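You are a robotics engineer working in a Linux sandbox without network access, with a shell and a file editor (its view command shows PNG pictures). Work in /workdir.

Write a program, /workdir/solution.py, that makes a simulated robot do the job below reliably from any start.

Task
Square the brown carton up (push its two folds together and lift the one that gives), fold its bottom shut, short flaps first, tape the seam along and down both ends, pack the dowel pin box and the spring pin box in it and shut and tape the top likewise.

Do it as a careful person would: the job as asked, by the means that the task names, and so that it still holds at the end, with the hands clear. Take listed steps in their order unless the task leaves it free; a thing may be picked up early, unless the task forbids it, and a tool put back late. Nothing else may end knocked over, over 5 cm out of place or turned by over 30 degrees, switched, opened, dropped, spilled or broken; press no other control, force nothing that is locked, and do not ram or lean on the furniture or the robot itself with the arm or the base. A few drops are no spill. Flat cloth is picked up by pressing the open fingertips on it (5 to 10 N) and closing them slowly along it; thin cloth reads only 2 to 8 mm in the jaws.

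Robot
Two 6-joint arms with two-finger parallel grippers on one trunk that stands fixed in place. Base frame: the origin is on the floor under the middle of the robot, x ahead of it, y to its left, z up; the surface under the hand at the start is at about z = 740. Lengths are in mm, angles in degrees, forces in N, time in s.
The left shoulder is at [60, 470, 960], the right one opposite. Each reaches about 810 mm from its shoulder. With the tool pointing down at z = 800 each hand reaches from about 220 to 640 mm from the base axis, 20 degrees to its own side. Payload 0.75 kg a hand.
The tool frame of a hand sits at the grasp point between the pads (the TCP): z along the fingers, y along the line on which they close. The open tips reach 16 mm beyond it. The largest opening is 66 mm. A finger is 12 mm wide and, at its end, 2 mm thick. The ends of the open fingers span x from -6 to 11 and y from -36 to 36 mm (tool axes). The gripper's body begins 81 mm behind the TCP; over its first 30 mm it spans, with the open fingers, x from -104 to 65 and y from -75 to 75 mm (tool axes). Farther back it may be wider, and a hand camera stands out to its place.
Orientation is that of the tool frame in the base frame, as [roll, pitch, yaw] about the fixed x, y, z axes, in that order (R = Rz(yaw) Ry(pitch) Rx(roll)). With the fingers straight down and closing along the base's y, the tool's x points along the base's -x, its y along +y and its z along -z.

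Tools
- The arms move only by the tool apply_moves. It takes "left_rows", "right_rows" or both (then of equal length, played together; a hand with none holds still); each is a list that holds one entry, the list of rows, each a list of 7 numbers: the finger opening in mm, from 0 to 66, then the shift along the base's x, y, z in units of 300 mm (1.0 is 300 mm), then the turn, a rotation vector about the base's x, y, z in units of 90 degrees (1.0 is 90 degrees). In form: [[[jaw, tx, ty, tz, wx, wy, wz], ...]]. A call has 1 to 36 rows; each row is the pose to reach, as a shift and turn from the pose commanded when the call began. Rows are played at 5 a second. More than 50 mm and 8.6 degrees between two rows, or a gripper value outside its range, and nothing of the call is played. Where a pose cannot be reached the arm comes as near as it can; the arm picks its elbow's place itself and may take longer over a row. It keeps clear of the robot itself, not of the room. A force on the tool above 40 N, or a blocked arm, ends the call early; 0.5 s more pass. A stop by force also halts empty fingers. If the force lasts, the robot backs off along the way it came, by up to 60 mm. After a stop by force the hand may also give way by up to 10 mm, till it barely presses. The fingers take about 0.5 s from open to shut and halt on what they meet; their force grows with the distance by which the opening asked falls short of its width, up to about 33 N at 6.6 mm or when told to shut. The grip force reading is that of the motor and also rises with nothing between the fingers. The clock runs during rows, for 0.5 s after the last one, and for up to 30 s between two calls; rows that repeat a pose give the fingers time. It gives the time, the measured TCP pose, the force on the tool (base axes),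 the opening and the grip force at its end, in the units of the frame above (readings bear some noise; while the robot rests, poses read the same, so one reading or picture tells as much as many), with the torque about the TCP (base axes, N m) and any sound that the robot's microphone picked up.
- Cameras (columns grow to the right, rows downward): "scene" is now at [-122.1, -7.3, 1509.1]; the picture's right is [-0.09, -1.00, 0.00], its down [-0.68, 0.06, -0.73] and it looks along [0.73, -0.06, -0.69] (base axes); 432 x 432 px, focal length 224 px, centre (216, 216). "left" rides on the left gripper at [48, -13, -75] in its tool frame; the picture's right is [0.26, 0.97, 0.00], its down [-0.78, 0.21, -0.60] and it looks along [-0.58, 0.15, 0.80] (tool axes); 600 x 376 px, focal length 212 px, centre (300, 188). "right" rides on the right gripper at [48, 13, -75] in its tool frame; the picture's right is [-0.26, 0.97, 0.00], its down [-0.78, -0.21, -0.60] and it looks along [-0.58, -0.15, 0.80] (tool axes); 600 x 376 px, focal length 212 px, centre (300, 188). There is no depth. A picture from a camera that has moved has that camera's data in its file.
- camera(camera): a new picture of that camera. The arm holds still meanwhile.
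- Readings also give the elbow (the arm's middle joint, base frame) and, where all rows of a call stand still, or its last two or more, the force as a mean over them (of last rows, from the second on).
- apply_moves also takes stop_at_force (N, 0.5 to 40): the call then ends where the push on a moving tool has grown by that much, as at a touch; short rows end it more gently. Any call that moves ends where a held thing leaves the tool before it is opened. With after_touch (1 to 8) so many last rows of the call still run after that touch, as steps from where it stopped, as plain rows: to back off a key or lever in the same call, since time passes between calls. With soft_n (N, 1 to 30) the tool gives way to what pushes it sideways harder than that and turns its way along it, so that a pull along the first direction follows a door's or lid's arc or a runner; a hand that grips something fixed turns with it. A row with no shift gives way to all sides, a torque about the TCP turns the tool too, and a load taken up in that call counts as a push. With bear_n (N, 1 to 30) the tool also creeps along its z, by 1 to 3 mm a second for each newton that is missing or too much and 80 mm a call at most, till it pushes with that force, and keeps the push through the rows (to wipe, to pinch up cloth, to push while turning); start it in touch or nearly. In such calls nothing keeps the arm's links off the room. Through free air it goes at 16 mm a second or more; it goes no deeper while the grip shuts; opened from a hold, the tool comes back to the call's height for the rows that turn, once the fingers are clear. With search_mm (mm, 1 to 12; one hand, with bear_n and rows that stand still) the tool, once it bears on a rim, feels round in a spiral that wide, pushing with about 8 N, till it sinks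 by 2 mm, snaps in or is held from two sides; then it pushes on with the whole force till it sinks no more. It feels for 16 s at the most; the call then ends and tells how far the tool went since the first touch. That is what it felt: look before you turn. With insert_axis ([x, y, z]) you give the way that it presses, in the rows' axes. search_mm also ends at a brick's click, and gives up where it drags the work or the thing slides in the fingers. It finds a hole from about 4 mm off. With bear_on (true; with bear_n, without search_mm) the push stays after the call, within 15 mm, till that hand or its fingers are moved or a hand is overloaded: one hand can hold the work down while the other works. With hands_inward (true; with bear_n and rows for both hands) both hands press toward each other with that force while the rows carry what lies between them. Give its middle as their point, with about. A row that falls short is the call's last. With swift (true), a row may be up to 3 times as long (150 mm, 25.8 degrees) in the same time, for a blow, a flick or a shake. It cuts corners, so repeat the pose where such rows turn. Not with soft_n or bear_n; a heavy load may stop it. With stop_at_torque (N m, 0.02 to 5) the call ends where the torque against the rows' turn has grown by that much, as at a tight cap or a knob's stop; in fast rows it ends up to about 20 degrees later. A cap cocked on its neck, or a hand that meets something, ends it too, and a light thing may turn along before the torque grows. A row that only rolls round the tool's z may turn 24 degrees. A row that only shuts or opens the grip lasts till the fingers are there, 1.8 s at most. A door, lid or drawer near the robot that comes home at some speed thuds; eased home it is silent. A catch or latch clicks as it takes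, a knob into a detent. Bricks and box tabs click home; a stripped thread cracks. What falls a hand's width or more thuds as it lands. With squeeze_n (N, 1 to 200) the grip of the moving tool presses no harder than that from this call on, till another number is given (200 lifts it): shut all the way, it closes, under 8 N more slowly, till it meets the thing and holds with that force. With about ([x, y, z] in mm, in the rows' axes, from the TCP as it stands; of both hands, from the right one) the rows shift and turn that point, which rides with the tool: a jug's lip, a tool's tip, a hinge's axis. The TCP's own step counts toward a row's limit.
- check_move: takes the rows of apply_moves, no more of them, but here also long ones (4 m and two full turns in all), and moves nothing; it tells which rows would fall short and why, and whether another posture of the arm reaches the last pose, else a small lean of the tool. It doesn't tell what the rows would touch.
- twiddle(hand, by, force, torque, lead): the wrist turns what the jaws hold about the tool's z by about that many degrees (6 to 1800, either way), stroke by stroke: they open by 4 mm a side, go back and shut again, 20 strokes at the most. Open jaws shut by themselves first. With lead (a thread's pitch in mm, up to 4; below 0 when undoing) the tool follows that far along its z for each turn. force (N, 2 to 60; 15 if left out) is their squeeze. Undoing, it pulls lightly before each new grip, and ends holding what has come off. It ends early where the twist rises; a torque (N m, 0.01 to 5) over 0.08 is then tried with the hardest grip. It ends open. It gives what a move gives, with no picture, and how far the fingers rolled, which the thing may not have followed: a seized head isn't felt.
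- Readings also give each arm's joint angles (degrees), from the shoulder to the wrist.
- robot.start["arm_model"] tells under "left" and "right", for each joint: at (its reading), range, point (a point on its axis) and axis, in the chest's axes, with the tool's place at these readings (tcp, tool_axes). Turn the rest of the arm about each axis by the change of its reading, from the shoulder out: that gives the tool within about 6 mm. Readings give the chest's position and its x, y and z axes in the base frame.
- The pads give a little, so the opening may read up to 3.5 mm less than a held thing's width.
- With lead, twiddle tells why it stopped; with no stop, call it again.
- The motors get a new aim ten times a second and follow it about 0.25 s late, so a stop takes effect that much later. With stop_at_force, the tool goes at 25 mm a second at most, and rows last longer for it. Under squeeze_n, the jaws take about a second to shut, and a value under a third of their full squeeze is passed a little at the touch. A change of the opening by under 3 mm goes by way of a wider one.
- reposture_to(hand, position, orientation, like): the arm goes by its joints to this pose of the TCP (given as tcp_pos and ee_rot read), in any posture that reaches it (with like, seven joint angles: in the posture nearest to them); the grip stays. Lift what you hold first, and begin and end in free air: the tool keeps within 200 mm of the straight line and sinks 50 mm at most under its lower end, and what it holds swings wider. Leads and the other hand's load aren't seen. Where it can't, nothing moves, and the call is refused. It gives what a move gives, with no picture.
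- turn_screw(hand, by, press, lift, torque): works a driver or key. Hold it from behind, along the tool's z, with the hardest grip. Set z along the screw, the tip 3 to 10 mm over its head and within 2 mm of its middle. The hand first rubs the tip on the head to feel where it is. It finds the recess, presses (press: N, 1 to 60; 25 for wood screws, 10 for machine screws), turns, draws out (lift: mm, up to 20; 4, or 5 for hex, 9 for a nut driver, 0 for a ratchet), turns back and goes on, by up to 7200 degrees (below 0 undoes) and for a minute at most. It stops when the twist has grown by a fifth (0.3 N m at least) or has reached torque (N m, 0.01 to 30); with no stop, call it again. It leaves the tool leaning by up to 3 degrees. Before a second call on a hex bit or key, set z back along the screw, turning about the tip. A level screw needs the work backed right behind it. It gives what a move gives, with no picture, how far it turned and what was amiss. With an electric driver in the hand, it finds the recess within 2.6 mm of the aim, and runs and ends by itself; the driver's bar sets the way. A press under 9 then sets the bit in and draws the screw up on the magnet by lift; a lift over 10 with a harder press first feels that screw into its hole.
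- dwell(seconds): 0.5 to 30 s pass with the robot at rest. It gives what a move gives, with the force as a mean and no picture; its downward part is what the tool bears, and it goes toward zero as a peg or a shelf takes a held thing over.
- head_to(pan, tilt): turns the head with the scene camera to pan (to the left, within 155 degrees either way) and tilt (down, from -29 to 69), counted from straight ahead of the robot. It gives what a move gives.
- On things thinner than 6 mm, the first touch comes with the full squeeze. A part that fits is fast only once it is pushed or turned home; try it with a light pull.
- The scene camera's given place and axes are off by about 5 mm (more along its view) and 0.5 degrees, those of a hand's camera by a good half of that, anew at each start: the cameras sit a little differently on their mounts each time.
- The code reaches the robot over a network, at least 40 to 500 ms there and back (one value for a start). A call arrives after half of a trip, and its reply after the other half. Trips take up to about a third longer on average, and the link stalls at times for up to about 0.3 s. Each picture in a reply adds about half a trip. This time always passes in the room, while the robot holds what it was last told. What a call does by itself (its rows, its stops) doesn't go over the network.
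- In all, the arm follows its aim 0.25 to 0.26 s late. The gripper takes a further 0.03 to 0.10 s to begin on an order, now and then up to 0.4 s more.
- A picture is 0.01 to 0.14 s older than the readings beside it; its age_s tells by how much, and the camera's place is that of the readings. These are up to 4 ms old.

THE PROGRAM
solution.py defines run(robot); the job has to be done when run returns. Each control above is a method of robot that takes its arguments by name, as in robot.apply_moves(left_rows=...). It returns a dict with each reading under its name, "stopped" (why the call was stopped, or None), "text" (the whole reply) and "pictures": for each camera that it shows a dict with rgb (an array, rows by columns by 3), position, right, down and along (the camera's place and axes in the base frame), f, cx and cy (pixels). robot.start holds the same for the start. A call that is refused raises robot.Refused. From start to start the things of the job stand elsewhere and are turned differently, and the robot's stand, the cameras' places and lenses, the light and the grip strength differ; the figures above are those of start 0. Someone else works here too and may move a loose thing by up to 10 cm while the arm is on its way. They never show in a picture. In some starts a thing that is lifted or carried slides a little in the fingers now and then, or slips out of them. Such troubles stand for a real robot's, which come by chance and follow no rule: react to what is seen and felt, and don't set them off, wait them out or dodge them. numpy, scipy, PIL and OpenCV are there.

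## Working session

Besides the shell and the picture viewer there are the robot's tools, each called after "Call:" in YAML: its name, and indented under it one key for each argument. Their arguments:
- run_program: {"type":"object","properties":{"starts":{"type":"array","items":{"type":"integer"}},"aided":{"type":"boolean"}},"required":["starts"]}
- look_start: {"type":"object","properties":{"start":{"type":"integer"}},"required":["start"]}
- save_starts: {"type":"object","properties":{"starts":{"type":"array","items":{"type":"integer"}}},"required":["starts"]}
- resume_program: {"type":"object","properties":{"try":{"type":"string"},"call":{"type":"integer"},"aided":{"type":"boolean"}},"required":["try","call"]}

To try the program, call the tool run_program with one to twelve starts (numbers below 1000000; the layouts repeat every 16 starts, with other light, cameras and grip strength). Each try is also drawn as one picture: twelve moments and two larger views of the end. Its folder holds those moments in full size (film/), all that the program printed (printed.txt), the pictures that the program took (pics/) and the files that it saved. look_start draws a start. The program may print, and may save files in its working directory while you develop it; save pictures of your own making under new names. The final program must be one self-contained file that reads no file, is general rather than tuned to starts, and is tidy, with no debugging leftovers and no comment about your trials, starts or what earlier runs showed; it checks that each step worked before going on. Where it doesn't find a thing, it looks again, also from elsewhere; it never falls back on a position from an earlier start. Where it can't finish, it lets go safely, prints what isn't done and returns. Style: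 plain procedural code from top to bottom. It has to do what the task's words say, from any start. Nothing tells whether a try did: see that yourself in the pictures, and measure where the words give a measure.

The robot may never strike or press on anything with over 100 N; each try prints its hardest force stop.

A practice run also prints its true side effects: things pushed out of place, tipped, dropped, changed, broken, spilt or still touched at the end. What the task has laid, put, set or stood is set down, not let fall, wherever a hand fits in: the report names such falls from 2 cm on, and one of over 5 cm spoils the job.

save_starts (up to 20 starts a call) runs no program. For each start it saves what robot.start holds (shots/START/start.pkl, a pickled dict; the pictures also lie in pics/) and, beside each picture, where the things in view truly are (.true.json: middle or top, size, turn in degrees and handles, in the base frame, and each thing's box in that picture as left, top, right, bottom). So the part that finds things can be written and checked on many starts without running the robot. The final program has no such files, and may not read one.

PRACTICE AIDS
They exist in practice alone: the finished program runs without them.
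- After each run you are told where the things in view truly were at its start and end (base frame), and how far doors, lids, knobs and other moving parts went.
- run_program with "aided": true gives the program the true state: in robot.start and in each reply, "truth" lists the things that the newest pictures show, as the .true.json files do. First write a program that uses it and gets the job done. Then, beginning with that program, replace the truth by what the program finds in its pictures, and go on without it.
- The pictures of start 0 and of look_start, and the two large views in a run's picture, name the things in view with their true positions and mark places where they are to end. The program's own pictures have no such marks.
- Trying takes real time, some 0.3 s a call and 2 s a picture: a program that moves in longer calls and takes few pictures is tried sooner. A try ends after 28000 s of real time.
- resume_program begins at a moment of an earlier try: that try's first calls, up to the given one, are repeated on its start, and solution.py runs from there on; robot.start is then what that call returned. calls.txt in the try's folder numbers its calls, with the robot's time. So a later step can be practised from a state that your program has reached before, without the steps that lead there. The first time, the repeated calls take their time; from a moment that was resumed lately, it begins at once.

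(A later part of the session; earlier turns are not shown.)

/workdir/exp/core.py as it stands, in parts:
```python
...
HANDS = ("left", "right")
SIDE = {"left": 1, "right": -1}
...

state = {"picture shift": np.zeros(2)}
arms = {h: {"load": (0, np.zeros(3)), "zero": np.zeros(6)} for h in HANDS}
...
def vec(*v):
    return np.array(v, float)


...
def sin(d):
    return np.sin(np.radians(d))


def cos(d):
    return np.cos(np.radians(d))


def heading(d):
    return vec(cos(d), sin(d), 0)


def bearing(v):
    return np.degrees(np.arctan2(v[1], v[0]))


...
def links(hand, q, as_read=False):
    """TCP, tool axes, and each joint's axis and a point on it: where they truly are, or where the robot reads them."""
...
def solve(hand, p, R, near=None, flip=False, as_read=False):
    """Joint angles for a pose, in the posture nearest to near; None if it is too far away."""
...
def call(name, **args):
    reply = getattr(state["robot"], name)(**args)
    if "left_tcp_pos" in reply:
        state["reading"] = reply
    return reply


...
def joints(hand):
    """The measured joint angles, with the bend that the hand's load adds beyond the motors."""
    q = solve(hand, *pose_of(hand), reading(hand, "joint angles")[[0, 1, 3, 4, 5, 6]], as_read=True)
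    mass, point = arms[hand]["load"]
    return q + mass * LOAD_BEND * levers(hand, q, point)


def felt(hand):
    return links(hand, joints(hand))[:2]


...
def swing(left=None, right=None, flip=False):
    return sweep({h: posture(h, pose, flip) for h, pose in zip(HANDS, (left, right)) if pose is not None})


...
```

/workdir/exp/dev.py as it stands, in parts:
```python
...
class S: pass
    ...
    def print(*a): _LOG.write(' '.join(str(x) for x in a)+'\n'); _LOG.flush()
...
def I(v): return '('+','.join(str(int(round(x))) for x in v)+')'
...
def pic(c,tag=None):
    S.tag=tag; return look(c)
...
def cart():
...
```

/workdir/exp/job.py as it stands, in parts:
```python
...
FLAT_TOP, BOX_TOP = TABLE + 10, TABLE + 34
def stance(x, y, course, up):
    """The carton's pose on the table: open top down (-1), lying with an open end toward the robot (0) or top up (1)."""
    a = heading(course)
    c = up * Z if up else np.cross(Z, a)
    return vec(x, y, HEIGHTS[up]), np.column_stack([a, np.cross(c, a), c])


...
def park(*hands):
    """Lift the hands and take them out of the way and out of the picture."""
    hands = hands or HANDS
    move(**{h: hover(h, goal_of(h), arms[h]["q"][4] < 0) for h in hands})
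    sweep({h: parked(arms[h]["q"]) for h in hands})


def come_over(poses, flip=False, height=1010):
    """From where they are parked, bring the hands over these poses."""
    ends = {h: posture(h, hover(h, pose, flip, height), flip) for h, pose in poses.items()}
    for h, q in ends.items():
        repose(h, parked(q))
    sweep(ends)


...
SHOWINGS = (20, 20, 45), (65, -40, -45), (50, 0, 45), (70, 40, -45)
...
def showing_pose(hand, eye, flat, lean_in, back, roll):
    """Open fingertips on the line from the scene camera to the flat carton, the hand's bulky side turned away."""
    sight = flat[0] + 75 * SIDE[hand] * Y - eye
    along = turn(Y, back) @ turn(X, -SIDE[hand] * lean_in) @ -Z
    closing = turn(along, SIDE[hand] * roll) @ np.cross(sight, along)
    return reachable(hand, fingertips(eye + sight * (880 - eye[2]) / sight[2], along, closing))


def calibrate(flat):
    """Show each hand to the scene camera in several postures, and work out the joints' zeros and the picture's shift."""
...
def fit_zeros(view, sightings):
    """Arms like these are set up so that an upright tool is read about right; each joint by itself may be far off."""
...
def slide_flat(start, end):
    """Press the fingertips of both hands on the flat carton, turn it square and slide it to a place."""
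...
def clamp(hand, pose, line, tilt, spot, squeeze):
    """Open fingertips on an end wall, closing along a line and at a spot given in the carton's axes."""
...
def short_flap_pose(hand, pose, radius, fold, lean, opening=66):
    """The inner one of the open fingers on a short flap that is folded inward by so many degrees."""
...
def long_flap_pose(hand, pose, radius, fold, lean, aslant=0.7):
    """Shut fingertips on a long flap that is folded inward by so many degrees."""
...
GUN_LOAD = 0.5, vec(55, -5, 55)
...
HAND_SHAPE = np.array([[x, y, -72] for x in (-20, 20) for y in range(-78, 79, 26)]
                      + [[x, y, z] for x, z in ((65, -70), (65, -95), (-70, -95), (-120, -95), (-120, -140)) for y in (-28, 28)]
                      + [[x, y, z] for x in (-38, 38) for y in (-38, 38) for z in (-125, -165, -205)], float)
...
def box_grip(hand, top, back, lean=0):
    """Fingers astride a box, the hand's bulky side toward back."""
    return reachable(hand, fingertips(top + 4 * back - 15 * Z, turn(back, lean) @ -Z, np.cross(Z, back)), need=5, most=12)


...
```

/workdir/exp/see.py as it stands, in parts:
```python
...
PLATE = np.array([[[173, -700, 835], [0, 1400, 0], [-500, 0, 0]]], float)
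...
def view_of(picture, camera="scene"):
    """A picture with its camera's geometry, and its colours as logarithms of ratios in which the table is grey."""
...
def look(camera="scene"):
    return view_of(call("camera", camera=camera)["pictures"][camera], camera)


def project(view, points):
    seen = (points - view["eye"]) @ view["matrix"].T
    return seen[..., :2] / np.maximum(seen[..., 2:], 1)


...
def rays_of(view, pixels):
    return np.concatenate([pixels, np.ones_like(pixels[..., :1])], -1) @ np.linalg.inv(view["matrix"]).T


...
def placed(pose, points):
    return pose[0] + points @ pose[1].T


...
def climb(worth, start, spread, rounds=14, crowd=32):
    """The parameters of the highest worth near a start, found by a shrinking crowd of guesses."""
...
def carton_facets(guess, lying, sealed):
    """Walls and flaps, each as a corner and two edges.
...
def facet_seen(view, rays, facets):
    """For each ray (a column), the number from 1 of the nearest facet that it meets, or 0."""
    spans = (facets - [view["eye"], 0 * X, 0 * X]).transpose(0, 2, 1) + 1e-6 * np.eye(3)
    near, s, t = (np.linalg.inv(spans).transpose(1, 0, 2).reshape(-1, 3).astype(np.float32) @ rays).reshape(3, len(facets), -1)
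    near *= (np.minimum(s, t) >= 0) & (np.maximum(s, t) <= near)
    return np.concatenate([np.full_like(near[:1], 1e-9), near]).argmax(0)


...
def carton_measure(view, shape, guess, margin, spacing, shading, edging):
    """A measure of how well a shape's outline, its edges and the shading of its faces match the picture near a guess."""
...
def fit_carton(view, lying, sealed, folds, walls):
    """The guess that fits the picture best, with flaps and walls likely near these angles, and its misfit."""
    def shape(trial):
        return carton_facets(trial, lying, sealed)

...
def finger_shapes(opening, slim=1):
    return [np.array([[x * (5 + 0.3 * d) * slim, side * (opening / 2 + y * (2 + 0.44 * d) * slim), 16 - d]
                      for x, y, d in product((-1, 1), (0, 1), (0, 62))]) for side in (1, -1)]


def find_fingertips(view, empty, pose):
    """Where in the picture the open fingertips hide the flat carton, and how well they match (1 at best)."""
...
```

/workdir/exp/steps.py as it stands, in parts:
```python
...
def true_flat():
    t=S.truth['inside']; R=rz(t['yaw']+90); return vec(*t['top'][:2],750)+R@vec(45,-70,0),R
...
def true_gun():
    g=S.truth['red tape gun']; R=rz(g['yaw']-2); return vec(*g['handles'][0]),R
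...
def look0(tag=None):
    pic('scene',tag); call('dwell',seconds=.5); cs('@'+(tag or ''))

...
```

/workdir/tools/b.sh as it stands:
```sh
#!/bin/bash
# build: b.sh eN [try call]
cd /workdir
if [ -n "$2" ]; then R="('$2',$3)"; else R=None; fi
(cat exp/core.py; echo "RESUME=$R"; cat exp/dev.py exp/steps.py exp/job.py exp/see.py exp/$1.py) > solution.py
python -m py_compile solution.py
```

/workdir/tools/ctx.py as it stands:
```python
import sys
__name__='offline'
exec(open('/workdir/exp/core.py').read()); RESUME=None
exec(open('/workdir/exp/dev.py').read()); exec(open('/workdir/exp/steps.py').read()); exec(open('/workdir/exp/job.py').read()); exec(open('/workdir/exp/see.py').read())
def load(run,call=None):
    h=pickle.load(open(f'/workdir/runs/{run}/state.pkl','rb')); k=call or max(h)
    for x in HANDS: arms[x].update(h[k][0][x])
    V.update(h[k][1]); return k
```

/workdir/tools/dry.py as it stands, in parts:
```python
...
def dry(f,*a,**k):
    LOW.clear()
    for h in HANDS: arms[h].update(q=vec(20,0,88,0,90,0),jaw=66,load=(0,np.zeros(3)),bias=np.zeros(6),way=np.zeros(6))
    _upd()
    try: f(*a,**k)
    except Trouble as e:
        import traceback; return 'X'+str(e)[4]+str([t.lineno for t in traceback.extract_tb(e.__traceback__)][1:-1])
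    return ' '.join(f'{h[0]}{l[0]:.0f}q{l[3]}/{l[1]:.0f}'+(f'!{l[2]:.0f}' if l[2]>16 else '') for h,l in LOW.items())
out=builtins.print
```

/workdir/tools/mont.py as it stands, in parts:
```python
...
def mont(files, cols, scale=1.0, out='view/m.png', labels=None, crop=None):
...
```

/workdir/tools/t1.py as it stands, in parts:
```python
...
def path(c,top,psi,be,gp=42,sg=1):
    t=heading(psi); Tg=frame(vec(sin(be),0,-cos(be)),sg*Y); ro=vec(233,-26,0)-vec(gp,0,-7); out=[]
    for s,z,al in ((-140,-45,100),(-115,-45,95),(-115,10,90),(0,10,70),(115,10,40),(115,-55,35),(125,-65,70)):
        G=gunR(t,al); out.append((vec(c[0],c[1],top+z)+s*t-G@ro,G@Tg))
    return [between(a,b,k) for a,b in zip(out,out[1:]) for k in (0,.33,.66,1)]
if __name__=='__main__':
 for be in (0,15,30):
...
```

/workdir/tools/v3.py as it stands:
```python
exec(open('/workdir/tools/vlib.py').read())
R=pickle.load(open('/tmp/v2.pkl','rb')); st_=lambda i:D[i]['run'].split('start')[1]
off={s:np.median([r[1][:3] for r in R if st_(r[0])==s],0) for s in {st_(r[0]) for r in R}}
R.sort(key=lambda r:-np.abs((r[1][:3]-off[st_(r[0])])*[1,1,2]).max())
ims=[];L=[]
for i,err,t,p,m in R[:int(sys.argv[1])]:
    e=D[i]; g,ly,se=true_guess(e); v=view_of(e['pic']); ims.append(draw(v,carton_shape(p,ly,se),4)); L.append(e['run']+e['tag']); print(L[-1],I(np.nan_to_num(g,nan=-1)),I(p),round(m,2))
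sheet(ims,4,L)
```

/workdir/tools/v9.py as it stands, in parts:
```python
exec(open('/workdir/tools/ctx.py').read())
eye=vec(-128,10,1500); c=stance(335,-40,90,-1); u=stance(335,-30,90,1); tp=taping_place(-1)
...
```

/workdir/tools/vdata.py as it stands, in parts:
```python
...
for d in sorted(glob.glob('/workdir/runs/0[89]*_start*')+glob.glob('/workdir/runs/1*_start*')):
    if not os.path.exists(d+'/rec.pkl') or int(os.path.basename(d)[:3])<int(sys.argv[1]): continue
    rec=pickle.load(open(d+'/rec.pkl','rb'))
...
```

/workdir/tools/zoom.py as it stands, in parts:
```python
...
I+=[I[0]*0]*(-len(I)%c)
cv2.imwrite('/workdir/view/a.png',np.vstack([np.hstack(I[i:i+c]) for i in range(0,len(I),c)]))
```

```bash
cd /workdir && sed -i 's/^SHOWINGS = .*/SHOWINGS = (20, 20, -45), (70, 40, 45), (45, 10, -45), (62, -30, 45)/; s/sight = flat\[0\] + 75 \* SIDE\[hand\] \* Y - eye/sight = flat[0] + vec(40, 75 * SIDE[hand], 0) - eye/; s/(880 - eye\[2\])/(890 - eye[2])/' exp/job.py && cat > /tmp/t.py <<'EOF'
exec(open('/workdir/tools/dry.py').read())
eye=vec(-128,10,1500)
_p=play
def play(plan,*a,**k):
    for h,Q in plan.items():
        for q in Q:
            pts=placed(links(h,q),HAND_SHAPE); T.append((pts[:,2].min(),np.hypot(np.maximum(pts[:,0]-173,0),np.maximum(pts[:,2]-835,0)).min()))
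    return _p(plan,*a,**k)
def show(h,f):
    poses=[showing_pose(h,eye,(f,),*how) for how in SHOWINGS]; come_over({h:poses[0]})
    for p in poses: swing(**{h:p}); out('   ',I(arms[h]['q']),end='')
    park(h)
for f in (vec(345,-120,750),vec(300,-191,750),vec(300,-120,750),vec(345,-191,750)):
  for h in HANDS:
    T=[]; r=dry(show,h,f); out(' ',r,I(np.min(T,0)))
EOF
python /tmp/t.py
```

```text
    (55,39,66,29,71,105)    (47,34,106,107,57,-40)    (54,26,98,59,37,94)    (60,23,118,152,30,-64)  l20q3/50 (836,61)
    (39,13,108,31,64,99)    (22,22,132,91,73,-47)    (32,6,129,66,47,76)    (34,6,149,128,49,-62)  r26q2/88 (835,60)
    (62,46,52,28,74,110)    (56,37,100,113,50,-38)    (62,30,89,53,33,104)    (69,28,109,166,23,-70)  l6q3/29!20 (835,31)
    (35,3,123,32,63,99)    (12,17,143,84,76,-50)    (25,-4,142,65,50,75)    (25,-1,161,120,55,-62)  r14q2/88 (836,31)
    (59,34,74,29,67,108)    (51,31,112,113,55,-42)    (58,22,103,62,33,96)    (66,21,122,163,30,-69)  l9q3/60 (835,31)
    (42,9,115,32,61,102)    (25,19,140,95,72,-49)    (36,1,136,69,43,78)    (41,3,155,137,49,-64)  r20q2/88 (836,31)
    (59,52,41,27,80,109)    (52,39,94,107,52,-35)    (58,34,83,52,38,102)    (64,30,105,154,23,-64)  l14q2/32!21 (836,61)
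    (31,8,116,30,66,96)    (11,20,136,82,77,-48)    (22,2,135,62,53,73)    (20,3,155,114,55,-60)  r20q2/88 (835,59)
```

```bash
cd /workdir && cat > exp/c3.py <<'EOF'
def main():
    call('head_to',pan=5,tilt=52); park(); look0('start'); gun=true_gun()
    y=min(max(gun[0][1],159)-180,50)-170
    spot=vec(335,y,FLAT_TOP),np.eye(3)
    slide_flat(true_flat(),spot); v=pic('scene','flat'); call('dwell',seconds=.5)
    g,m=fit_carton(v,True,False,np.zeros(4),(2,)); f=true_flat(); print('before',I(g[:2]-f[0][:2]))
    calibrate((vec(*g[:2],FLAT_TOP),))
    g,m=fit_carton(look(),True,False,np.zeros(4),(2,)); print('after',I(g[:2]-f[0][:2]))
EOF
tools/b.sh c3; cat tools/s2.sh
```

```text
#!/bin/bash
/workdir/tools/s.sh $1 | sed -E 's/! (spring|dowel) \([-0-9,]+\) [lr] \([-0-9,]+\) [0-9]+//g; s/ bt=-[56][0-9] ft=-[12][0-9]( lt=-[12][0-9] rt=-[12][0-9])?//g; s/ (bb|bt)=(4[0-9]|5[0-3]) (fb|ft)=5[0-3]//g; s/ c\([-0-9,]+\)//g; s/ a\((-?[0-9]+),[-0-9,]+\)/\1/g; s/C\(([0-9]+),(-?[0-9]+),[0-9]+\)/\1,\2:/g; s/ ! in \[[^]]*\]//g; s/EXC [^|]*\|[^|]*\|[^|]*Trouble/EXC/; s/ +/ /g'
```

Call:
run_program:
  starts: [10,214,8,12]
  aided: true

```text
start 10: the program ran to its end; ended at 106 s after 54 calls; force stops 0; side effects: none; picture: runs/090_start10/film.png
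truly, at the start (base frame, mm): brown carton middle [385.0, 67.0, 742.0], turned -79.0 degrees; dowel pin box middle [638.0, 197.0, 757.0], turned 149.0 degrees; brown carton inside top [341.0, 59.0, 813.0], turned -79.0 degrees; spring pin box middle [631.0, 62.0, 757.0], turned -71.0 degrees; brown carton back bottom flap middle [327.0, -87.0, 751.0], turned to 0.0 degrees (shut 90.0, open 0.0); brown carton back wall middle [411.0, -70.0, 751.0], turned to 178.0 degrees (shut 90.0, open 0.0); brown carton back top flap middle [496.0, -54.0, 751.0], turned to 0.0 degrees (shut 90.0, open 0.0); brown carton front bottom flap middle [300.0, 51.0, 742.0], turned to 0.0 degrees (shut 90.0, open 0.0); brown carton left bottom flap middle [298.0, 81.0, 748.0], turned to 0.0 degrees (shut 90.0, open 0.0); red tape gun middle [430.0, 336.0, 769.0], turned 0.0 degrees; brown carton left wall middle [379.0, 97.0, 748.0], turned to 2.0 degrees (shut 90.0, open 0.0); brown carton front top flap middle [470.0, 83.0, 742.0], turned to 0.0 degrees (shut 90.0, open 0.0); brown carton left top flap middle [460.0, 112.0, 748.0], turned to 0.0 degrees (shut 90.0, open 0.0); bronze bush middle [502.0, -436.0, 757.0], turned 90.0 degrees
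truly, at the end (base frame, mm): brown carton middle [338.0, -47.0, 742.0], turned -90.0 degrees; dowel pin box middle [638.0, 197.0, 757.0], turned 149.0 degrees; brown carton inside top [294.0, -47.0, 813.0], turned -90.0 degrees; spring pin box middle [631.0, 62.0, 757.0], turned -71.0 degrees
truly, parts that move: brown carton back bottom flap turns from 90 (shut) to 0 (open) degrees: 0 at the start, 0 to 0 on the way, 0 at the end; brown carton back wall turns from 90 (shut) to 0 (open) degrees: 178 at the start, 178 to 178 on the way, 178 at the end; brown carton back top flap turns from 90 (shut) to 0 (open) degrees: 0 at the start, 0 to 0 on the way, 0 at the end; brown carton front bottom flap turns from 90 (shut) to 0 (open) degrees: 0 at the start, 0 to 0.1 on the way, 0.1 at the end; brown carton left bottom flap turns from 90 (shut) to 0 (open) degrees: 0 at the start, 0 to 0 on the way, 0 at the end; brown carton left wall turns from 90 (shut) to 0 (open) degrees: 2 at the start, 2 to 2 on the way, 2 at the end; brown carton front top flap turns from 90 (shut) to 0 (open) degrees: 0 at the start, 0 to 0 on the way, 0 at the end; brown carton left top flap turns from 90 (shut) to 0 (open) degrees: 0 at the start, 0 to 0 on the way, 0 at the end

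start 214: the program ran to its end; ended at 104 s after 56 calls; force stops 0; side effects: none; picture: runs/090_start214/film.png
truly, at the start (base frame, mm): brown carton middle [347.0, -42.0, 742.0], turned -62.0 degrees; dowel pin box middle [590.0, 51.0, 757.0], turned -166.0 degrees; brown carton inside top [308.0, -63.0, 813.0], turned -62.0 degrees; spring pin box middle [637.0, -62.0, 757.0], turned -169.0 degrees; brown carton back bottom flap middle [337.0, -206.0, 751.0], turned to 0.0 degrees (shut 90.0, open 0.0); brown carton back wall middle [413.0, -165.0, 751.0], turned to 178.0 degrees (shut 90.0, open 0.0); brown carton back top flap middle [489.0, -124.0, 751.0], turned to 0.0 degrees (shut 90.0, open 0.0); red tape gun middle [415.0, 239.0, 769.0], turned 2.0 degrees; brown carton left top flap middle [405.0, 24.0, 748.0], turned to 0.0 degrees (shut 90.0, open 0.0); brown carton left wall middle [333.0, -15.0, 748.0], turned to 2.0 degrees (shut 90.0, open 0.0); brown carton front bottom flap middle [271.0, -83.0, 742.0], turned to 0.0 degrees (shut 90.0, open 0.0); brown carton left bottom flap middle [260.0, -54.0, 748.0], turned to 0.0 degrees (shut 90.0, open 0.0); brown carton front top flap middle [423.0, -1.0, 742.0], turned to 0.0 degrees (shut 90.0, open 0.0); bronze bush middle [502.0, -536.0, 757.0], turned 90.0 degrees
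truly, at the end (base frame, mm): brown carton middle [341.0, -64.0, 742.0], turned -91.0 degrees; dowel pin box middle [590.0, 51.0, 757.0], turned -166.0 degrees; brown carton inside top [296.0, -63.0, 813.0], turned -91.0 degrees; spring pin box middle [637.0, -62.0, 757.0], turned -169.0 degrees
truly, parts that move: brown carton back bottom flap turns from 90 (shut) to 0 (open) degrees: 0 at the start, 0 to 0 on the way, 0 at the end; brown carton back wall turns from 90 (shut) to 0 (open) degrees: 178 at the start, 178 to 178 on the way, 178 at the end; brown carton back top flap turns from 90 (shut) to 0 (open) degrees: 0 at the start, 0 to 0 on the way, 0 at the end; brown carton left top flap turns from 90 (shut) to 0 (open) degrees: 0 at the start, 0 to 0 on the way, 0 at the end; brown carton left wall turns from 90 (shut) to 0 (open) degrees: 2 at the start, 2 to 2 on the way, 2 at the end; brown carton front bottom flap turns from 90 (shut) to 0 (open) degrees: 0 at the start, 0 to 0.1 on the way, 0.1 at the end; brown carton left bottom flap turns from 90 (shut) to 0 (open) degrees: 0 at the start, 0 to 0 on the way, 0 at the end; brown carton front top flap turns from 90 (shut) to 0 (open) degrees: 0 at the start, 0 to 0 on the way, -0 at the end

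start 8: the program ran to its end; ended at 101 s after 56 calls; force stops 0; side effects: none; picture: runs/090_start8/film.png
truly, at the start (base frame, mm): dowel pin box middle [594.0, 82.0, 757.0], turned -163.0 degrees; brown carton inside top [328.0, -14.0, 813.0], turned -80.0 degrees; spring pin box middle [585.0, -167.0, 757.0], turned -99.0 degrees; brown carton back bottom flap middle [312.0, -159.0, 751.0], turned to 0.0 degrees (shut 90.0, open 0.0); brown carton back wall middle [397.0, -144.0, 751.0], turned to 178.0 degrees (shut 90.0, open 0.0); brown carton back top flap middle [482.0, -128.0, 751.0], turned to 0.0 degrees (shut 90.0, open 0.0); brown carton front bottom flap middle [287.0, -22.0, 742.0], turned to 0.0 degrees (shut 90.0, open 0.0); brown carton left bottom flap middle [286.0, 9.0, 748.0], turned to 0.0 degrees (shut 90.0, open 0.0); brown carton left wall middle [367.0, 23.0, 748.0], turned to 2.0 degrees (shut 90.0, open 0.0); brown carton front top flap middle [457.0, 9.0, 742.0], turned to 0.0 degrees (shut 90.0, open 0.0); brown carton left top flap middle [448.0, 38.0, 748.0], turned to 0.0 degrees (shut 90.0, open 0.0)
truly, at the end (base frame, mm): dowel pin box middle [594.0, 82.0, 757.0], turned -163.0 degrees; brown carton inside top [294.0, -56.0, 813.0], turned -90.0 degrees; spring pin box middle [585.0, -167.0, 757.0], turned -99.0 degrees
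truly, parts that move: brown carton back bottom flap turns from 90 (shut) to 0 (open) degrees: 0 at the start, 0 to 0 on the way, 0 at the end; brown carton back wall turns from 90 (shut) to 0 (open) degrees: 178 at the start, 178 to 178 on the way, 178 at the end; brown carton back top flap turns from 90 (shut) to 0 (open) degrees: 0 at the start, 0 to 0 on the way, 0 at the end; brown carton front bottom flap turns from 90 (shut) to 0 (open) degrees: 0 at the start, 0 to 0.1 on the way, 0.1 at the end; brown carton left bottom flap turns from 90 (shut) to 0 (open) degrees: 0 at the start, 0 to 0 on the way, 0 at the end; brown carton left wall turns from 90 (shut) to 0 (open) degrees: 2 at the start, 2 to 2 on the way, 2 at the end; brown carton front top flap turns from 90 (shut) to 0 (open) degrees: 0 at the start, 0 to 0 on the way, 0 at the end; brown carton left top flap turns from 90 (shut) to 0 (open) degrees: 0 at the start, 0 to 0 on the way, 0 at the end

start 12: the program ran to its end; ended at 108 s after 56 calls; force stops 0; side effects: none; picture: runs/090_start12/film.png
truly, at the start (base frame, mm): brown carton middle [359.0, 224.0, 742.0], turned -72.0 degrees; dowel pin box middle [608.0, 69.0, 757.0], turned 130.0 degrees; brown carton inside top [316.0, 210.0, 813.0], turned -72.0 degrees; spring pin box middle [575.0, 235.0, 757.0], turned 94.0 degrees; feed unit base middle [562.0, -590.0, 803.0], turned -90.0 degrees; bronze bush middle [502.0, -732.0, 757.0], turned 90.0 degrees; bronze bush middle [502.0, -448.0, 757.0], turned 90.0 degrees; red tape gun middle [415.0, 439.0, 769.0], turned 2.0 degrees; short sleeve middle [562.0, -732.0, 763.0], turned 90.0 degrees; feed roller middle [502.0, -392.0, 759.0], turned 90.0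 degrees; feed roller middle [562.0, -788.0, 759.0], turned 90.0 degrees; feed roller middle [562.0, -392.0, 759.0], turned 90.0 degrees; toothed pulley middle [622.0, -732.0, 755.0], turned 90.0 degrees; bronze bush middle [502.0, -844.0, 757.0], turned 90.0 degrees; bronze bush middle [502.0, -336.0, 757.0], turned 90.0 degrees; roller shaft middle [682.0, -732.0, 815.0], turned 90.0 degrees
truly, at the end (base frame, mm): brown carton middle [337.0, -46.0, 742.0], turned -89.0 degrees; dowel pin box middle [608.0, 69.0, 757.0], turned 130.0 degrees; brown carton inside top [292.0, -47.0, 813.0], turned -89.0 degrees; spring pin box middle [575.0, 235.0, 757.0], turned 94.0 degrees
truly, parts that move: brown carton left top flap turns from 90 (shut) to 0 (open) degrees: 0 at the start, 0 to 0 on the way, 0 at the end; brown carton left wall turns from 90 (shut) to 0 (open) degrees: 2 at the start, 2 to 2 on the way, 2 at the end; brown carton front top flap turns from 90 (shut) to 0 (open) degrees: 0 at the start, 0 to 0 on the way, 0 at the end; brown carton left bottom flap turns from 90 (shut) to 0 (open) degrees: 0 at the start, 0 to 0 on the way, 0 at the end; brown carton front bottom flap turns from 90 (shut) to 0 (open) degrees: 0 at the start, 0 to 0.1 on the way, 0.1 at the end; brown carton back top flap turns from 90 (shut) to 0 (open) degrees: 0 at the start, 0 to 0 on the way, 0 at the end; brown carton back wall turns from 90 (shut) to 0 (open) degrees: 178 at the start, 178 to 178 on the way, 178 at the end; brown carton back bottom flap turns from 90 (shut) to 0 (open) degrees: 0 at the start, 0 to 0 on the way, 0 at the end
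```

```bash
cd /workdir && for d in $(ls -d runs/090*); do echo $d; cat $d/log.txt; done
```

```text
runs/090_start10
     @start C(398,-2,747) a(-19,98,0) c(98,19,0) th2 
[13] slid: L (312,0,765) d(2,5,-1) F(-8,18,10) R (310,-232,768) d(0,3,2) F(6,10,2)
before (1,-10)
   cal left 0.93 [-0.6 -0.4  0.9  0.3]
   cal left 0.93 [0.6 3.8 1.3 3.5]
   cal left 0.94 [0.3 2.5 2.1 1.9]
   cal left 0.94 [3.5 2.6 3.8 2.2]
   cal right 0.93 [ 2.1 -2.   5.3 -1.9]
   cal right 0.94 [ 5.4 -3.3  4.9 -3.7]
   cal right 0.93 [ 2.2 -3.7  4.5 -2.2]
   cal right 0.94 [ 4.5 -3.2  4.6 -3.5]
   zeros [ 0.4  0.4  0.2 -3.1  0.9  0.2] [-1.3  0.2  0.2  1.2  0.5 -6.4] [ 3.  -1.2] 25.5
after (-5,3)
runs/090_start12
     @start C(381,158,747) a(-31,95,0) c(95,31,0) th2 
[15] slid: L (312,-2,765) d(2,3,-1) F(-7,17,9) R (308,-233,769) d(-2,2,3) F(5,10,3)
before (7,-3)
   cal left 0.91 [ 0.2 -3.1  0.8 -2.8]
   cal left 0.69 [-3.2 -4.6 -3.6 -6.4]
   cal left 0.88 [ 0.1 -3.8  0.4 -3.9]
   cal left 0.74 [-2.9 -3.  -3.3 -4.6]
   cal right 0.92 [-0.1 -1.3  0.6 -1. ]
   cal right 0.8 [1.2 2.1 2.8 2.6]
   cal right 0.93 [ 0.5 -0.5  1.3  0.2]
   cal right 0.82 [0.4 2.4 1.5 2.9]
   zeros [-1.7  0.3  0.6  3.4 -1.  -2.4] [ 0.4  0.3  0.4 -2.1 -2.3  0.2] [ 0.5 -1.1] 21.3
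after (1,1)
runs/090_start214
     @start C(380,-103,747) a(-47,88,0) c(88,47,0) th2 
[15] slid: L (313,-12,764) d(3,5,-2) F(-7,21,9) R (312,-246,769) d(1,1,3) F(6,8,6)
before (-7,-12)
   cal left 0.94 [5.3 1.4 6.  1.2]
   cal left 0.92 [1.7 3.5 3.4 3.8]
   cal left 0.93 [4.4 1.5 5.3 0.8]
   cal left 0.93 [2.5 4.8 3.5 4.4]
   cal right 0.94 [3.  2.2 4.7 2.4]
   cal right 0.94 [3.3 6.5 4.1 6.1]
   cal right 0.93 [2.2 3.6 3.9 4.6]
   cal right 0.93 [1.2 6.1 2.2 5.6]
   zeros [ 1.   0.4 -0.1 -1.3 -2.5  0. ] [ 1.6  0.6 -0.2 -3.8 -0.4 -0.8] [3.4 0.6] 18.3
after (-4,0)
runs/090_start8
     @start C(384,-75,747) a(-18,98,0) c(98,18,0) th2 
[15] slid: L (313,-7,770) d(3,5,4) F(-7,19,11) R (311,-239,768) d(1,3,2) F(6,8,5)
before (5,-12)
   cal left 0.94 [1.7 0.1 3.3 0.7]
   cal left 0.93 [1.6 5.8 3.5 7.6]
   cal left 0.93 [2.  3.3 4.5 2.7]
   cal left 0.91 [4.4 4.8 6.1 6.1]
   cal right 0.93 [ 2.1 -2.1  2.7 -2.2]
   cal right 0.93 [ 4.  -2.8  4.8 -1.8]
   cal right 0.93 [ 3.  -2.9  3.2 -2.8]
   cal right 0.93 [ 4.7 -2.1  5.2 -1. ]
   zeros [ 1.8  0.4 -0.1 -5.4 -0.4 -1.5] [-0.7  0.5  0.3  1.5 -1.4 -0.3] [ 3.6 -1.3] 18.3
after (-3,4)
```

```bash
cd /workdir && cat > tools/vlib.py <<'EOF'
import os
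os.environ['OMP_NUM_THREADS']=os.environ['OPENBLAS_NUM_THREADS']='1'
exec(open('/workdir/tools/ctx.py').read()); carton_shape=lambda *a:carton_facets(*a)
import time,collections,glob
def recs(*pats):
    global print
    out=[]; p=print; print=lambda *a:None
    for pat in pats:
      for d in sorted(glob.glob(f'/workdir/runs/{pat}*')):
        if not os.path.exists(d+'/rec.pkl'): continue
        for k,r in enumerate(pickle.load(open(d+'/rec.pkl','rb'))):
            S.truth=r['truth']; r.update(run=os.path.basename(d),k=k)
            try: r['cart']=cart()
            except Exception: r['cart']=None
            out.append(r)
    print=p; return out
def enter(e):
    state['reading']=e['last']; state['picture shift']=e.get('shift',np.zeros(2)); S.truth=e['truth']
    for h in HANDS: arms[h]['zero']=e.get('zero',{}).get(h,np.zeros(6))
    arms['left']['load']=e.get('load',GUN_LOAD if e['tag']=='wait' else (0,np.zeros(3)))
    return view_of(e['pic'],e['cam'])
def true_guess(e):
    p,R,th=e['cart']; lying=abs(R[2,2])<.5; T=e['truth']
    a=R[:,0]*np.sign(R[0,0]+R[1,0]); course=bearing(a)
    c=np.cross(Z,heading(course)) if lying else Z; A=np.column_stack([heading(course),np.cross(c,heading(course)),c])
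    d=A.T@R@vec(-cos(th),sin(th),0); d*=np.sign(d[1]); wall=th if lying else bearing(d)
    folds=np.full(4,np.nan); other=[]
    for n,t in T.items():
        if 'flap' in n:
            l=A.T@(vec(*t['pivot'])-p)
            if l[2]>0:
                short=n.split()[0] in('left','right'); folds[(0 if l[0]>0 else 2) if short else (1 if l[1]>0 else 3)]=t['now']
            else: other.append(t['now'])
    sealed=e['tag']=='lying' or (not lying and p[2]<830)
    return np.r_[p[:2],course,wall,folds],lying,sealed
def draw(view,facets,scale=5,img=None,colour=(0,255,255),box=None):
    im=view['rgb'][:,:,::-1].astype(np.uint8) if img is None else img
    pts=project(view,np.r_[facets[:,0],facets.sum(1)]); c=((pts.min(0)+pts.max(0))/2).astype(int); w,h=box or (48,40)
    x0,y0=max(c[0]-w,0),max(c[1]-h,0); im=cv2.resize(im[y0:y0+2*h,x0:x0+2*w],None,fx=scale,fy=scale,interpolation=cv2.INTER_CUBIC)
    yy,xx=np.mgrid[:im.shape[0],:im.shape[1]]; px=np.stack([(xx+.5)/scale-.5+x0,(yy+.5)/scale-.5+y0],-1).reshape(-1,2)
    L=facet_seen(view,rays_of(view,px).T.astype(np.float32),np.r_[facets,PLATE]).reshape(im.shape[:2])
    E=np.zeros(L.shape,bool); E[1:]|=L[1:]!=L[:-1]; E[:,1:]|=L[:,1:]!=L[:,:-1]; E&=((xx+yy)//2%2==0)
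    im[E]=colour; return im
def hulls(view,solids,scale=5,box=(40,30),centre=None,img=None):
    im=view['rgb'][:,:,::-1].astype(np.uint8) if img is None else np.repeat(np.clip(128+127*img,0,255).astype(np.uint8)[...,None],3,2)
    if box:
        pts=project(view,np.concatenate(solids)); c=(((pts.min(0)+pts.max(0))/2) if centre is None else centre).astype(int); x0,y0=max(c[0]-box[0],0),max(c[1]-box[1],0); im=im[y0:y0+2*box[1],x0:x0+2*box[0]]
    else: x0=y0=0
    im=cv2.resize(im,None,fx=scale,fy=scale,interpolation=cv2.INTER_CUBIC if scale>1 else cv2.INTER_AREA)
    for s in solids: cv2.polylines(im,[cv2.convexHull((((project(view,s)-[x0,y0]+.5)*scale-.5)*4).clip(-2e4,2e4).astype(np.int32))],True,(0,255,0),1,cv2.LINE_AA,2)
    return im
def sheet(ims,cols,labels=None,out='/workdir/view/a.png'):
    import sys; sys.path.insert(0,'/workdir/tools'); from mont import mont; mont(ims,cols,1,out,labels)
__name__='__main__'
EOF
sed -i "1s|.*|exec(open('/workdir/tools/vlib.py').read()); D=pickle.load(open('/tmp/vdata.pkl','rb'))|" tools/v2.py tools/v3.py
cat > tools/w5.py <<'EOF'
exec(open('/workdir/tools/vlib.py').read())
DQ={('10','left'):[.3,1,-.4,-2.5,1.9,-.1],('10','right'):[-1.2,.6,-.5,1.6,1.8,-7.7],('214','left'):[1.3,.7,-.5,-1.2,-1.3,.4],('214','right'):[1.7,1.1,-.9,-3.7,.4,.3],('8','left'):[1.1,1.5,-1,-5.5,.8,-3.2],('8','right'):[-.9,.5,.1,1.7,-.2,.6]}
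c=stance(335,-40,90,-1); u=stance(335,-30,90,1)
ims=[]
for s in('10','214','8','12'):
    E=[e for e in recs('090_start'+s) if e['run'].endswith('t'+s)]; zero=E[-1]['zero']; sh=E[-1]['shift']; cal=[e for e in E if e['tag']=='calibrate'][1:]
    for k,e in enumerate(cal):
        h=HANDS[k//4]; e['zero']=zero; e['shift']=sh; v=enter(e)
        if s in('10','12'): ims.append(hulls(v,[placed(felt(h),f) for f in finger_shapes(66)],8,(26,22)))
    for h in HANDS:
        if (s,h) in DQ:
            W=[short_flap_pose(h,c,40,45,25),long_flap_pose(h,u,60,-62,38),clamp(h,c,Y,62,-25*Z,0),box_grip(h,vec(335,-30,790),-X),box_grip(h,vec(540,SIDE[h]*150,774),-X)]
            print(s,h[0],*[I(placed(w,16*Z)-placed(links(h,solve(h,*w)+DQ[s,h],True),16*Z)) for w in W])
sheet(ims,4)
EOF
python tools/w5.py
```

```text
10 l (1,1,2) (-4,-1,2) (1,1,2) (2,-2,3) (3,-1,3)
10 r (3,-1,0) (4,0,-1) (3,-2,0) (3,1,1) (4,0,1)
214 l (5,1,1) (0,0,0) (5,1,1) (5,-1,1) (5,1,1)
214 r (1,-2,0) (2,-1,0) (1,-2,0) (1,-1,1) (2,-1,1)
8 l (-4,-3,5) (-9,-1,4) (-4,-3,5) (-4,-6,6) (-1,-8,6)
8 r (2,2,0) (2,3,-1) (2,1,0) (1,4,0) (2,3,0)
```

View /workdir/view/a.png

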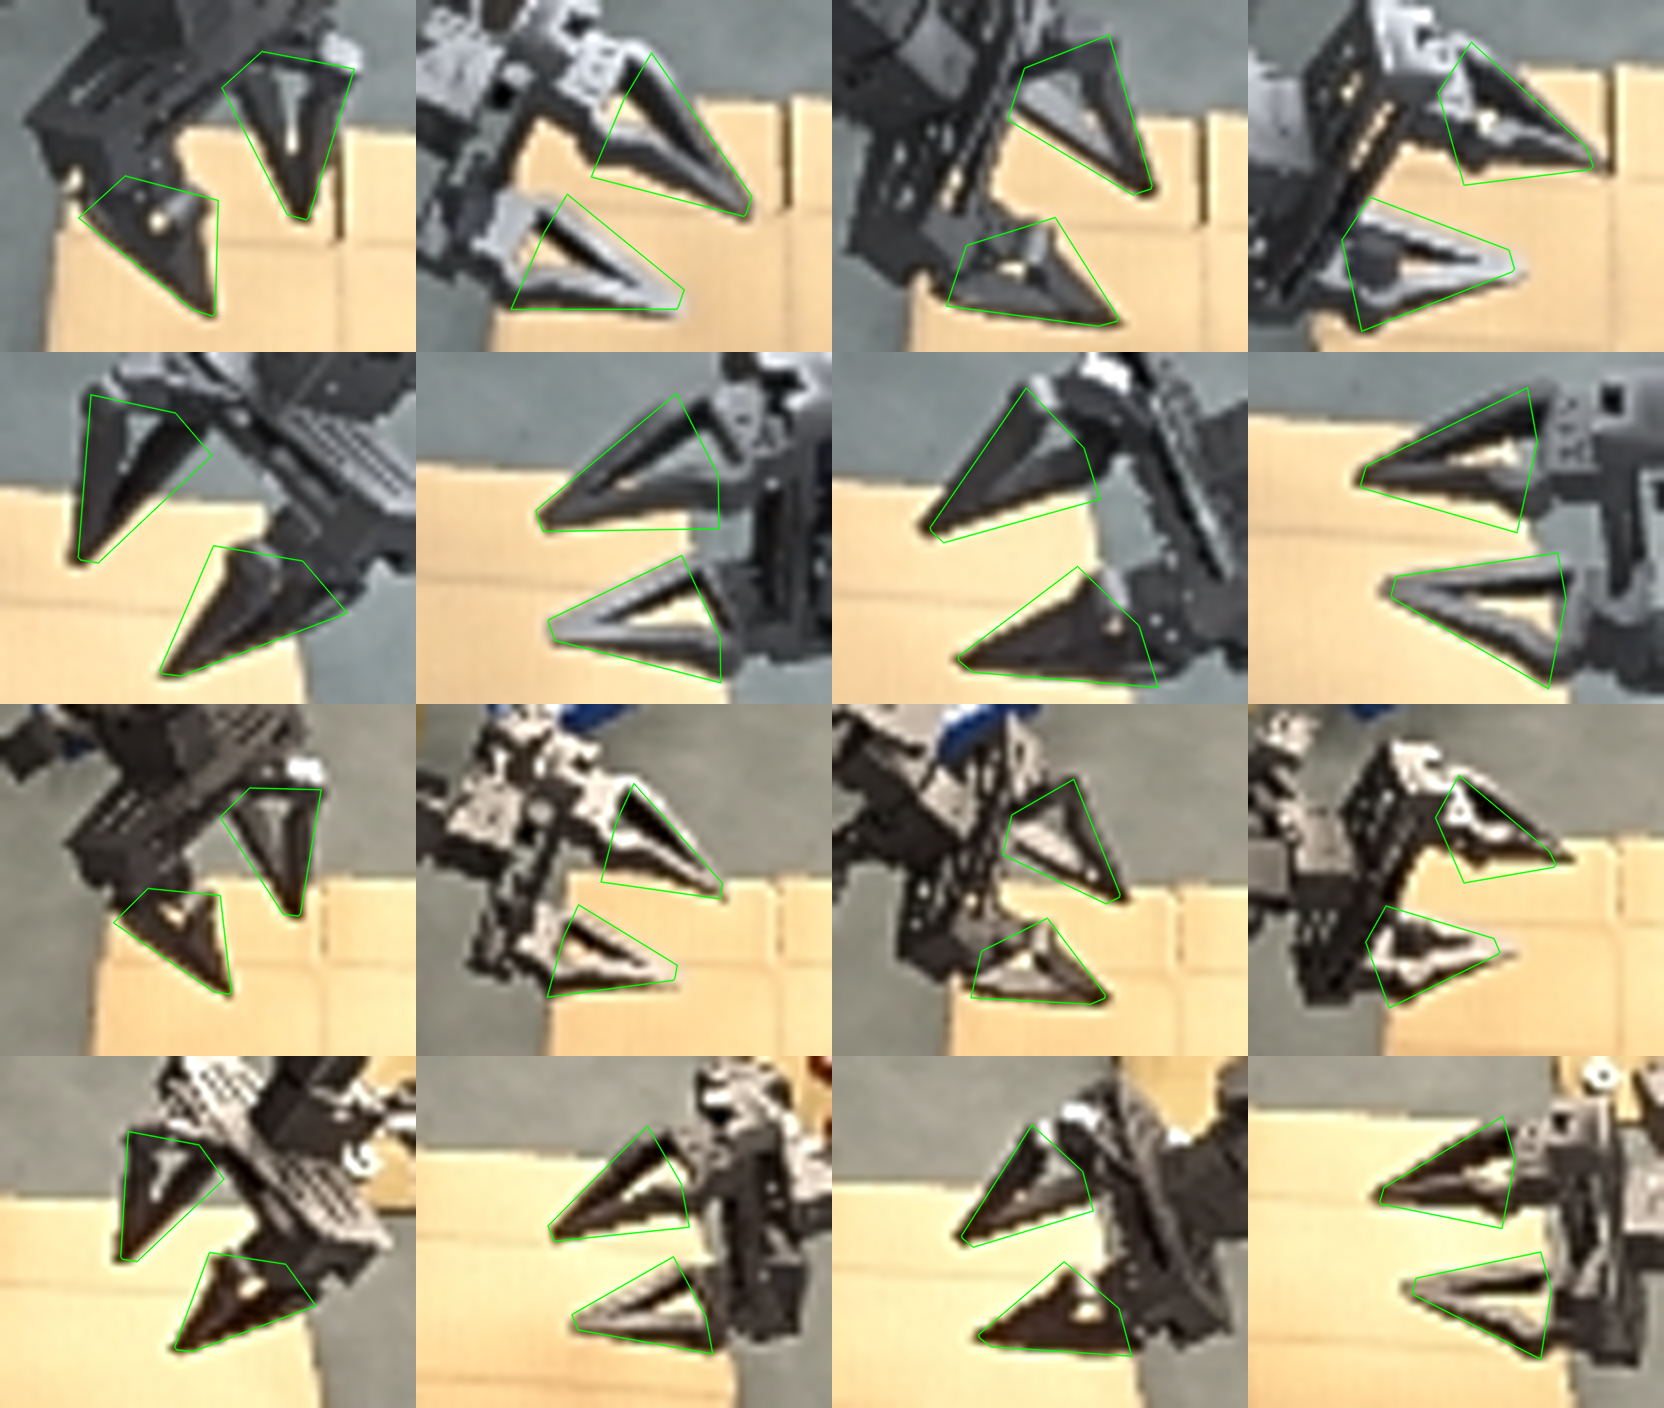

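```bash
cd /workdir && cat > tools/w6.py <<'EOF'
exec(open('/workdir/tools/vlib.py').read())
from multiprocessing import Pool
DQ={('10','left'):[.3,1,-.4,-2.5,1.9,-.1],('10','right'):[-1.2,.6,-.5,1.6,1.8,-7.7],('214','left'):[1.3,.7,-.5,-1.2,-1.3,.4],('214','right'):[1.7,1.1,-.9,-3.7,.4,.3],('8','left'):[1.1,1.5,-1,-5.5,.8,-3.2],('8','right'):[-.9,.5,.1,1.7,-.2,.6]}
c=stance(335,-40,90,-1); u=stance(335,-30,90,1)
ALL=recs('090'); _p=print
def trial(P):
    global finger_shapes,print
    w0,a,b,t=P; L=[]; print=lambda *x:L.append(x[-1])
    finger_shapes=lambda o:[np.array([[x*(w0+(b if y else a)*d),s*(o/2+y*(2+t*d)),16-d] for x,y,d in product((-1,1),(0,1),(0,62))]) for s in(1,-1)]
    M=[];Dz=[];T=[];C=[]
    for s in('10','214','8','12'):
        E=[e for e in ALL if e['run'].endswith('t'+s)]; cal=[e for e in E if e['tag']=='calibrate']; empty=enter(cal[0]); sg=[]
        for k,e in enumerate(cal[1:]):
            h=HANDS[k//4]; v=enter(e); tips,m=find_fingertips(v,empty,felt(h)); M.append(m); sg.append((h,joints(h),tips))
        fit_zeros(empty,sg); g=true_guess(cal[0])[0]; v=view_of(cal[0]['pic']); f=carton_measure(v,lambda t:carton_facets(t,1,0),np.nan_to_num(g),10,1,1,2)
        C.append(climb(f,np.nan_to_num(g),(3,3,1,0,0,0,0,0),8)[:2]-g[:2])
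        for h in HANDS:
            if (s,h) in DQ:
                Dz.append(arms[h]['zero']-DQ[s,h])
                W=[short_flap_pose(h,c,40,45,25),long_flap_pose(h,u,60,-62,38),clamp(h,c,Y,62,-25*Z,0),box_grip(h,vec(335,-30,790),-X),box_grip(h,vec(540,SIDE[h]*150,774),-X)]
                T+=[placed(w,16*Z)-placed(links(h,solve(h,*w)+DQ[s,h],True),16*Z)-np.r_[C[-1],0] for w in W]
    return f"{P} match {np.mean(M):.3f} cost {np.mean(L):.1f} dz {np.mean(Dz,0)} tip {np.mean(T,0)} sd {np.std(T,0)} cam {np.mean(C,0)} {np.std(C,0)}"
for r in Pool(2).map(trial,eval(sys.argv[1])): _p(r)
EOF
python tools/w6.py "[(5,.3,.3,.44),(5,.3,.15,.44),(5,.3,0,.44),(5,.2,.2,.44),(5,.2,.1,.44),(5,.2,.1,.52),(5,.2,.2,.36),(4,.2,.2,.44)]"
```

```text
(5, 0.3, 0.3, 0.44) match 0.908 cost 23.7 dz [ 0.1 -0.5  0.6 -0.2 -1.1  0.2] tip [ 4.5 -2.7  1.4] sd [3.6 2.6 2. ] cam [-2.2  1.2] [2.2 1.9]
(5, 0.3, 0.15, 0.44) match 0.906 cost 23.8 dz [ 0.2 -0.5  0.4 -0.2 -0.9  0.4] tip [ 3.1 -2.3  1.9] sd [3.5 3.1 2.2] cam [-1.7  0.9] [2.2 1.7]
(5, 0.3, 0, 0.44) match 0.883 cost 33.3 dz [ 0.3 -0.5  0.3 -0.2 -0.8  0.7] tip [ 2.7 -2.1  2.3] sd [3.5 3.5 2.4] cam [-0.9  0.2] [3.8 2.6]
(5, 0.2, 0.2, 0.44) match 0.911 cost 18.6 dz [ 0.2 -0.4  0.3 -0.2 -1.   0.4] tip [ 3.  -2.5  1.7] sd [3.4 3.2 2.2] cam [-1.2  0.9] [2.4 2. ]
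(5, 0.2, 0.1, 0.44) match 0.902 cost 19.5 dz [ 0.3 -0.4  0.3 -0.2 -0.9  0.6] tip [ 2.  -2.2  2.1] sd [3.5 3.5 2.3] cam [-0.9  0.6] [2.1 2. ]
(5, 0.2, 0.1, 0.52) match 0.910 cost 19.3 dz [ 0.2 -0.4  0.3 -0.3 -0.9  0.4] tip [ 3.1 -2.2  1.7] sd [3.3 3.3 2.2] cam [-1.4  0.6] [2.4 2.2]
(5, 0.2, 0.2, 0.36) match 0.903 cost 18.8 dz [ 0.3 -0.4  0.3 -0.2 -0.9  0.5] tip [ 2.  -2.2  2.1] sd [3.4 3.6 2.2] cam [-0.8  0.5] [2.2 2.1]
(4, 0.2, 0.2, 0.44) match 0.906 cost 16.8 dz [ 0.3 -0.3  0.2 -0.2 -0.9  0.5] tip [ 1.7 -2.2  1.9] sd [3.7 3.8 2.3] cam [-0.6  0.6] [2.1 1.9]
```

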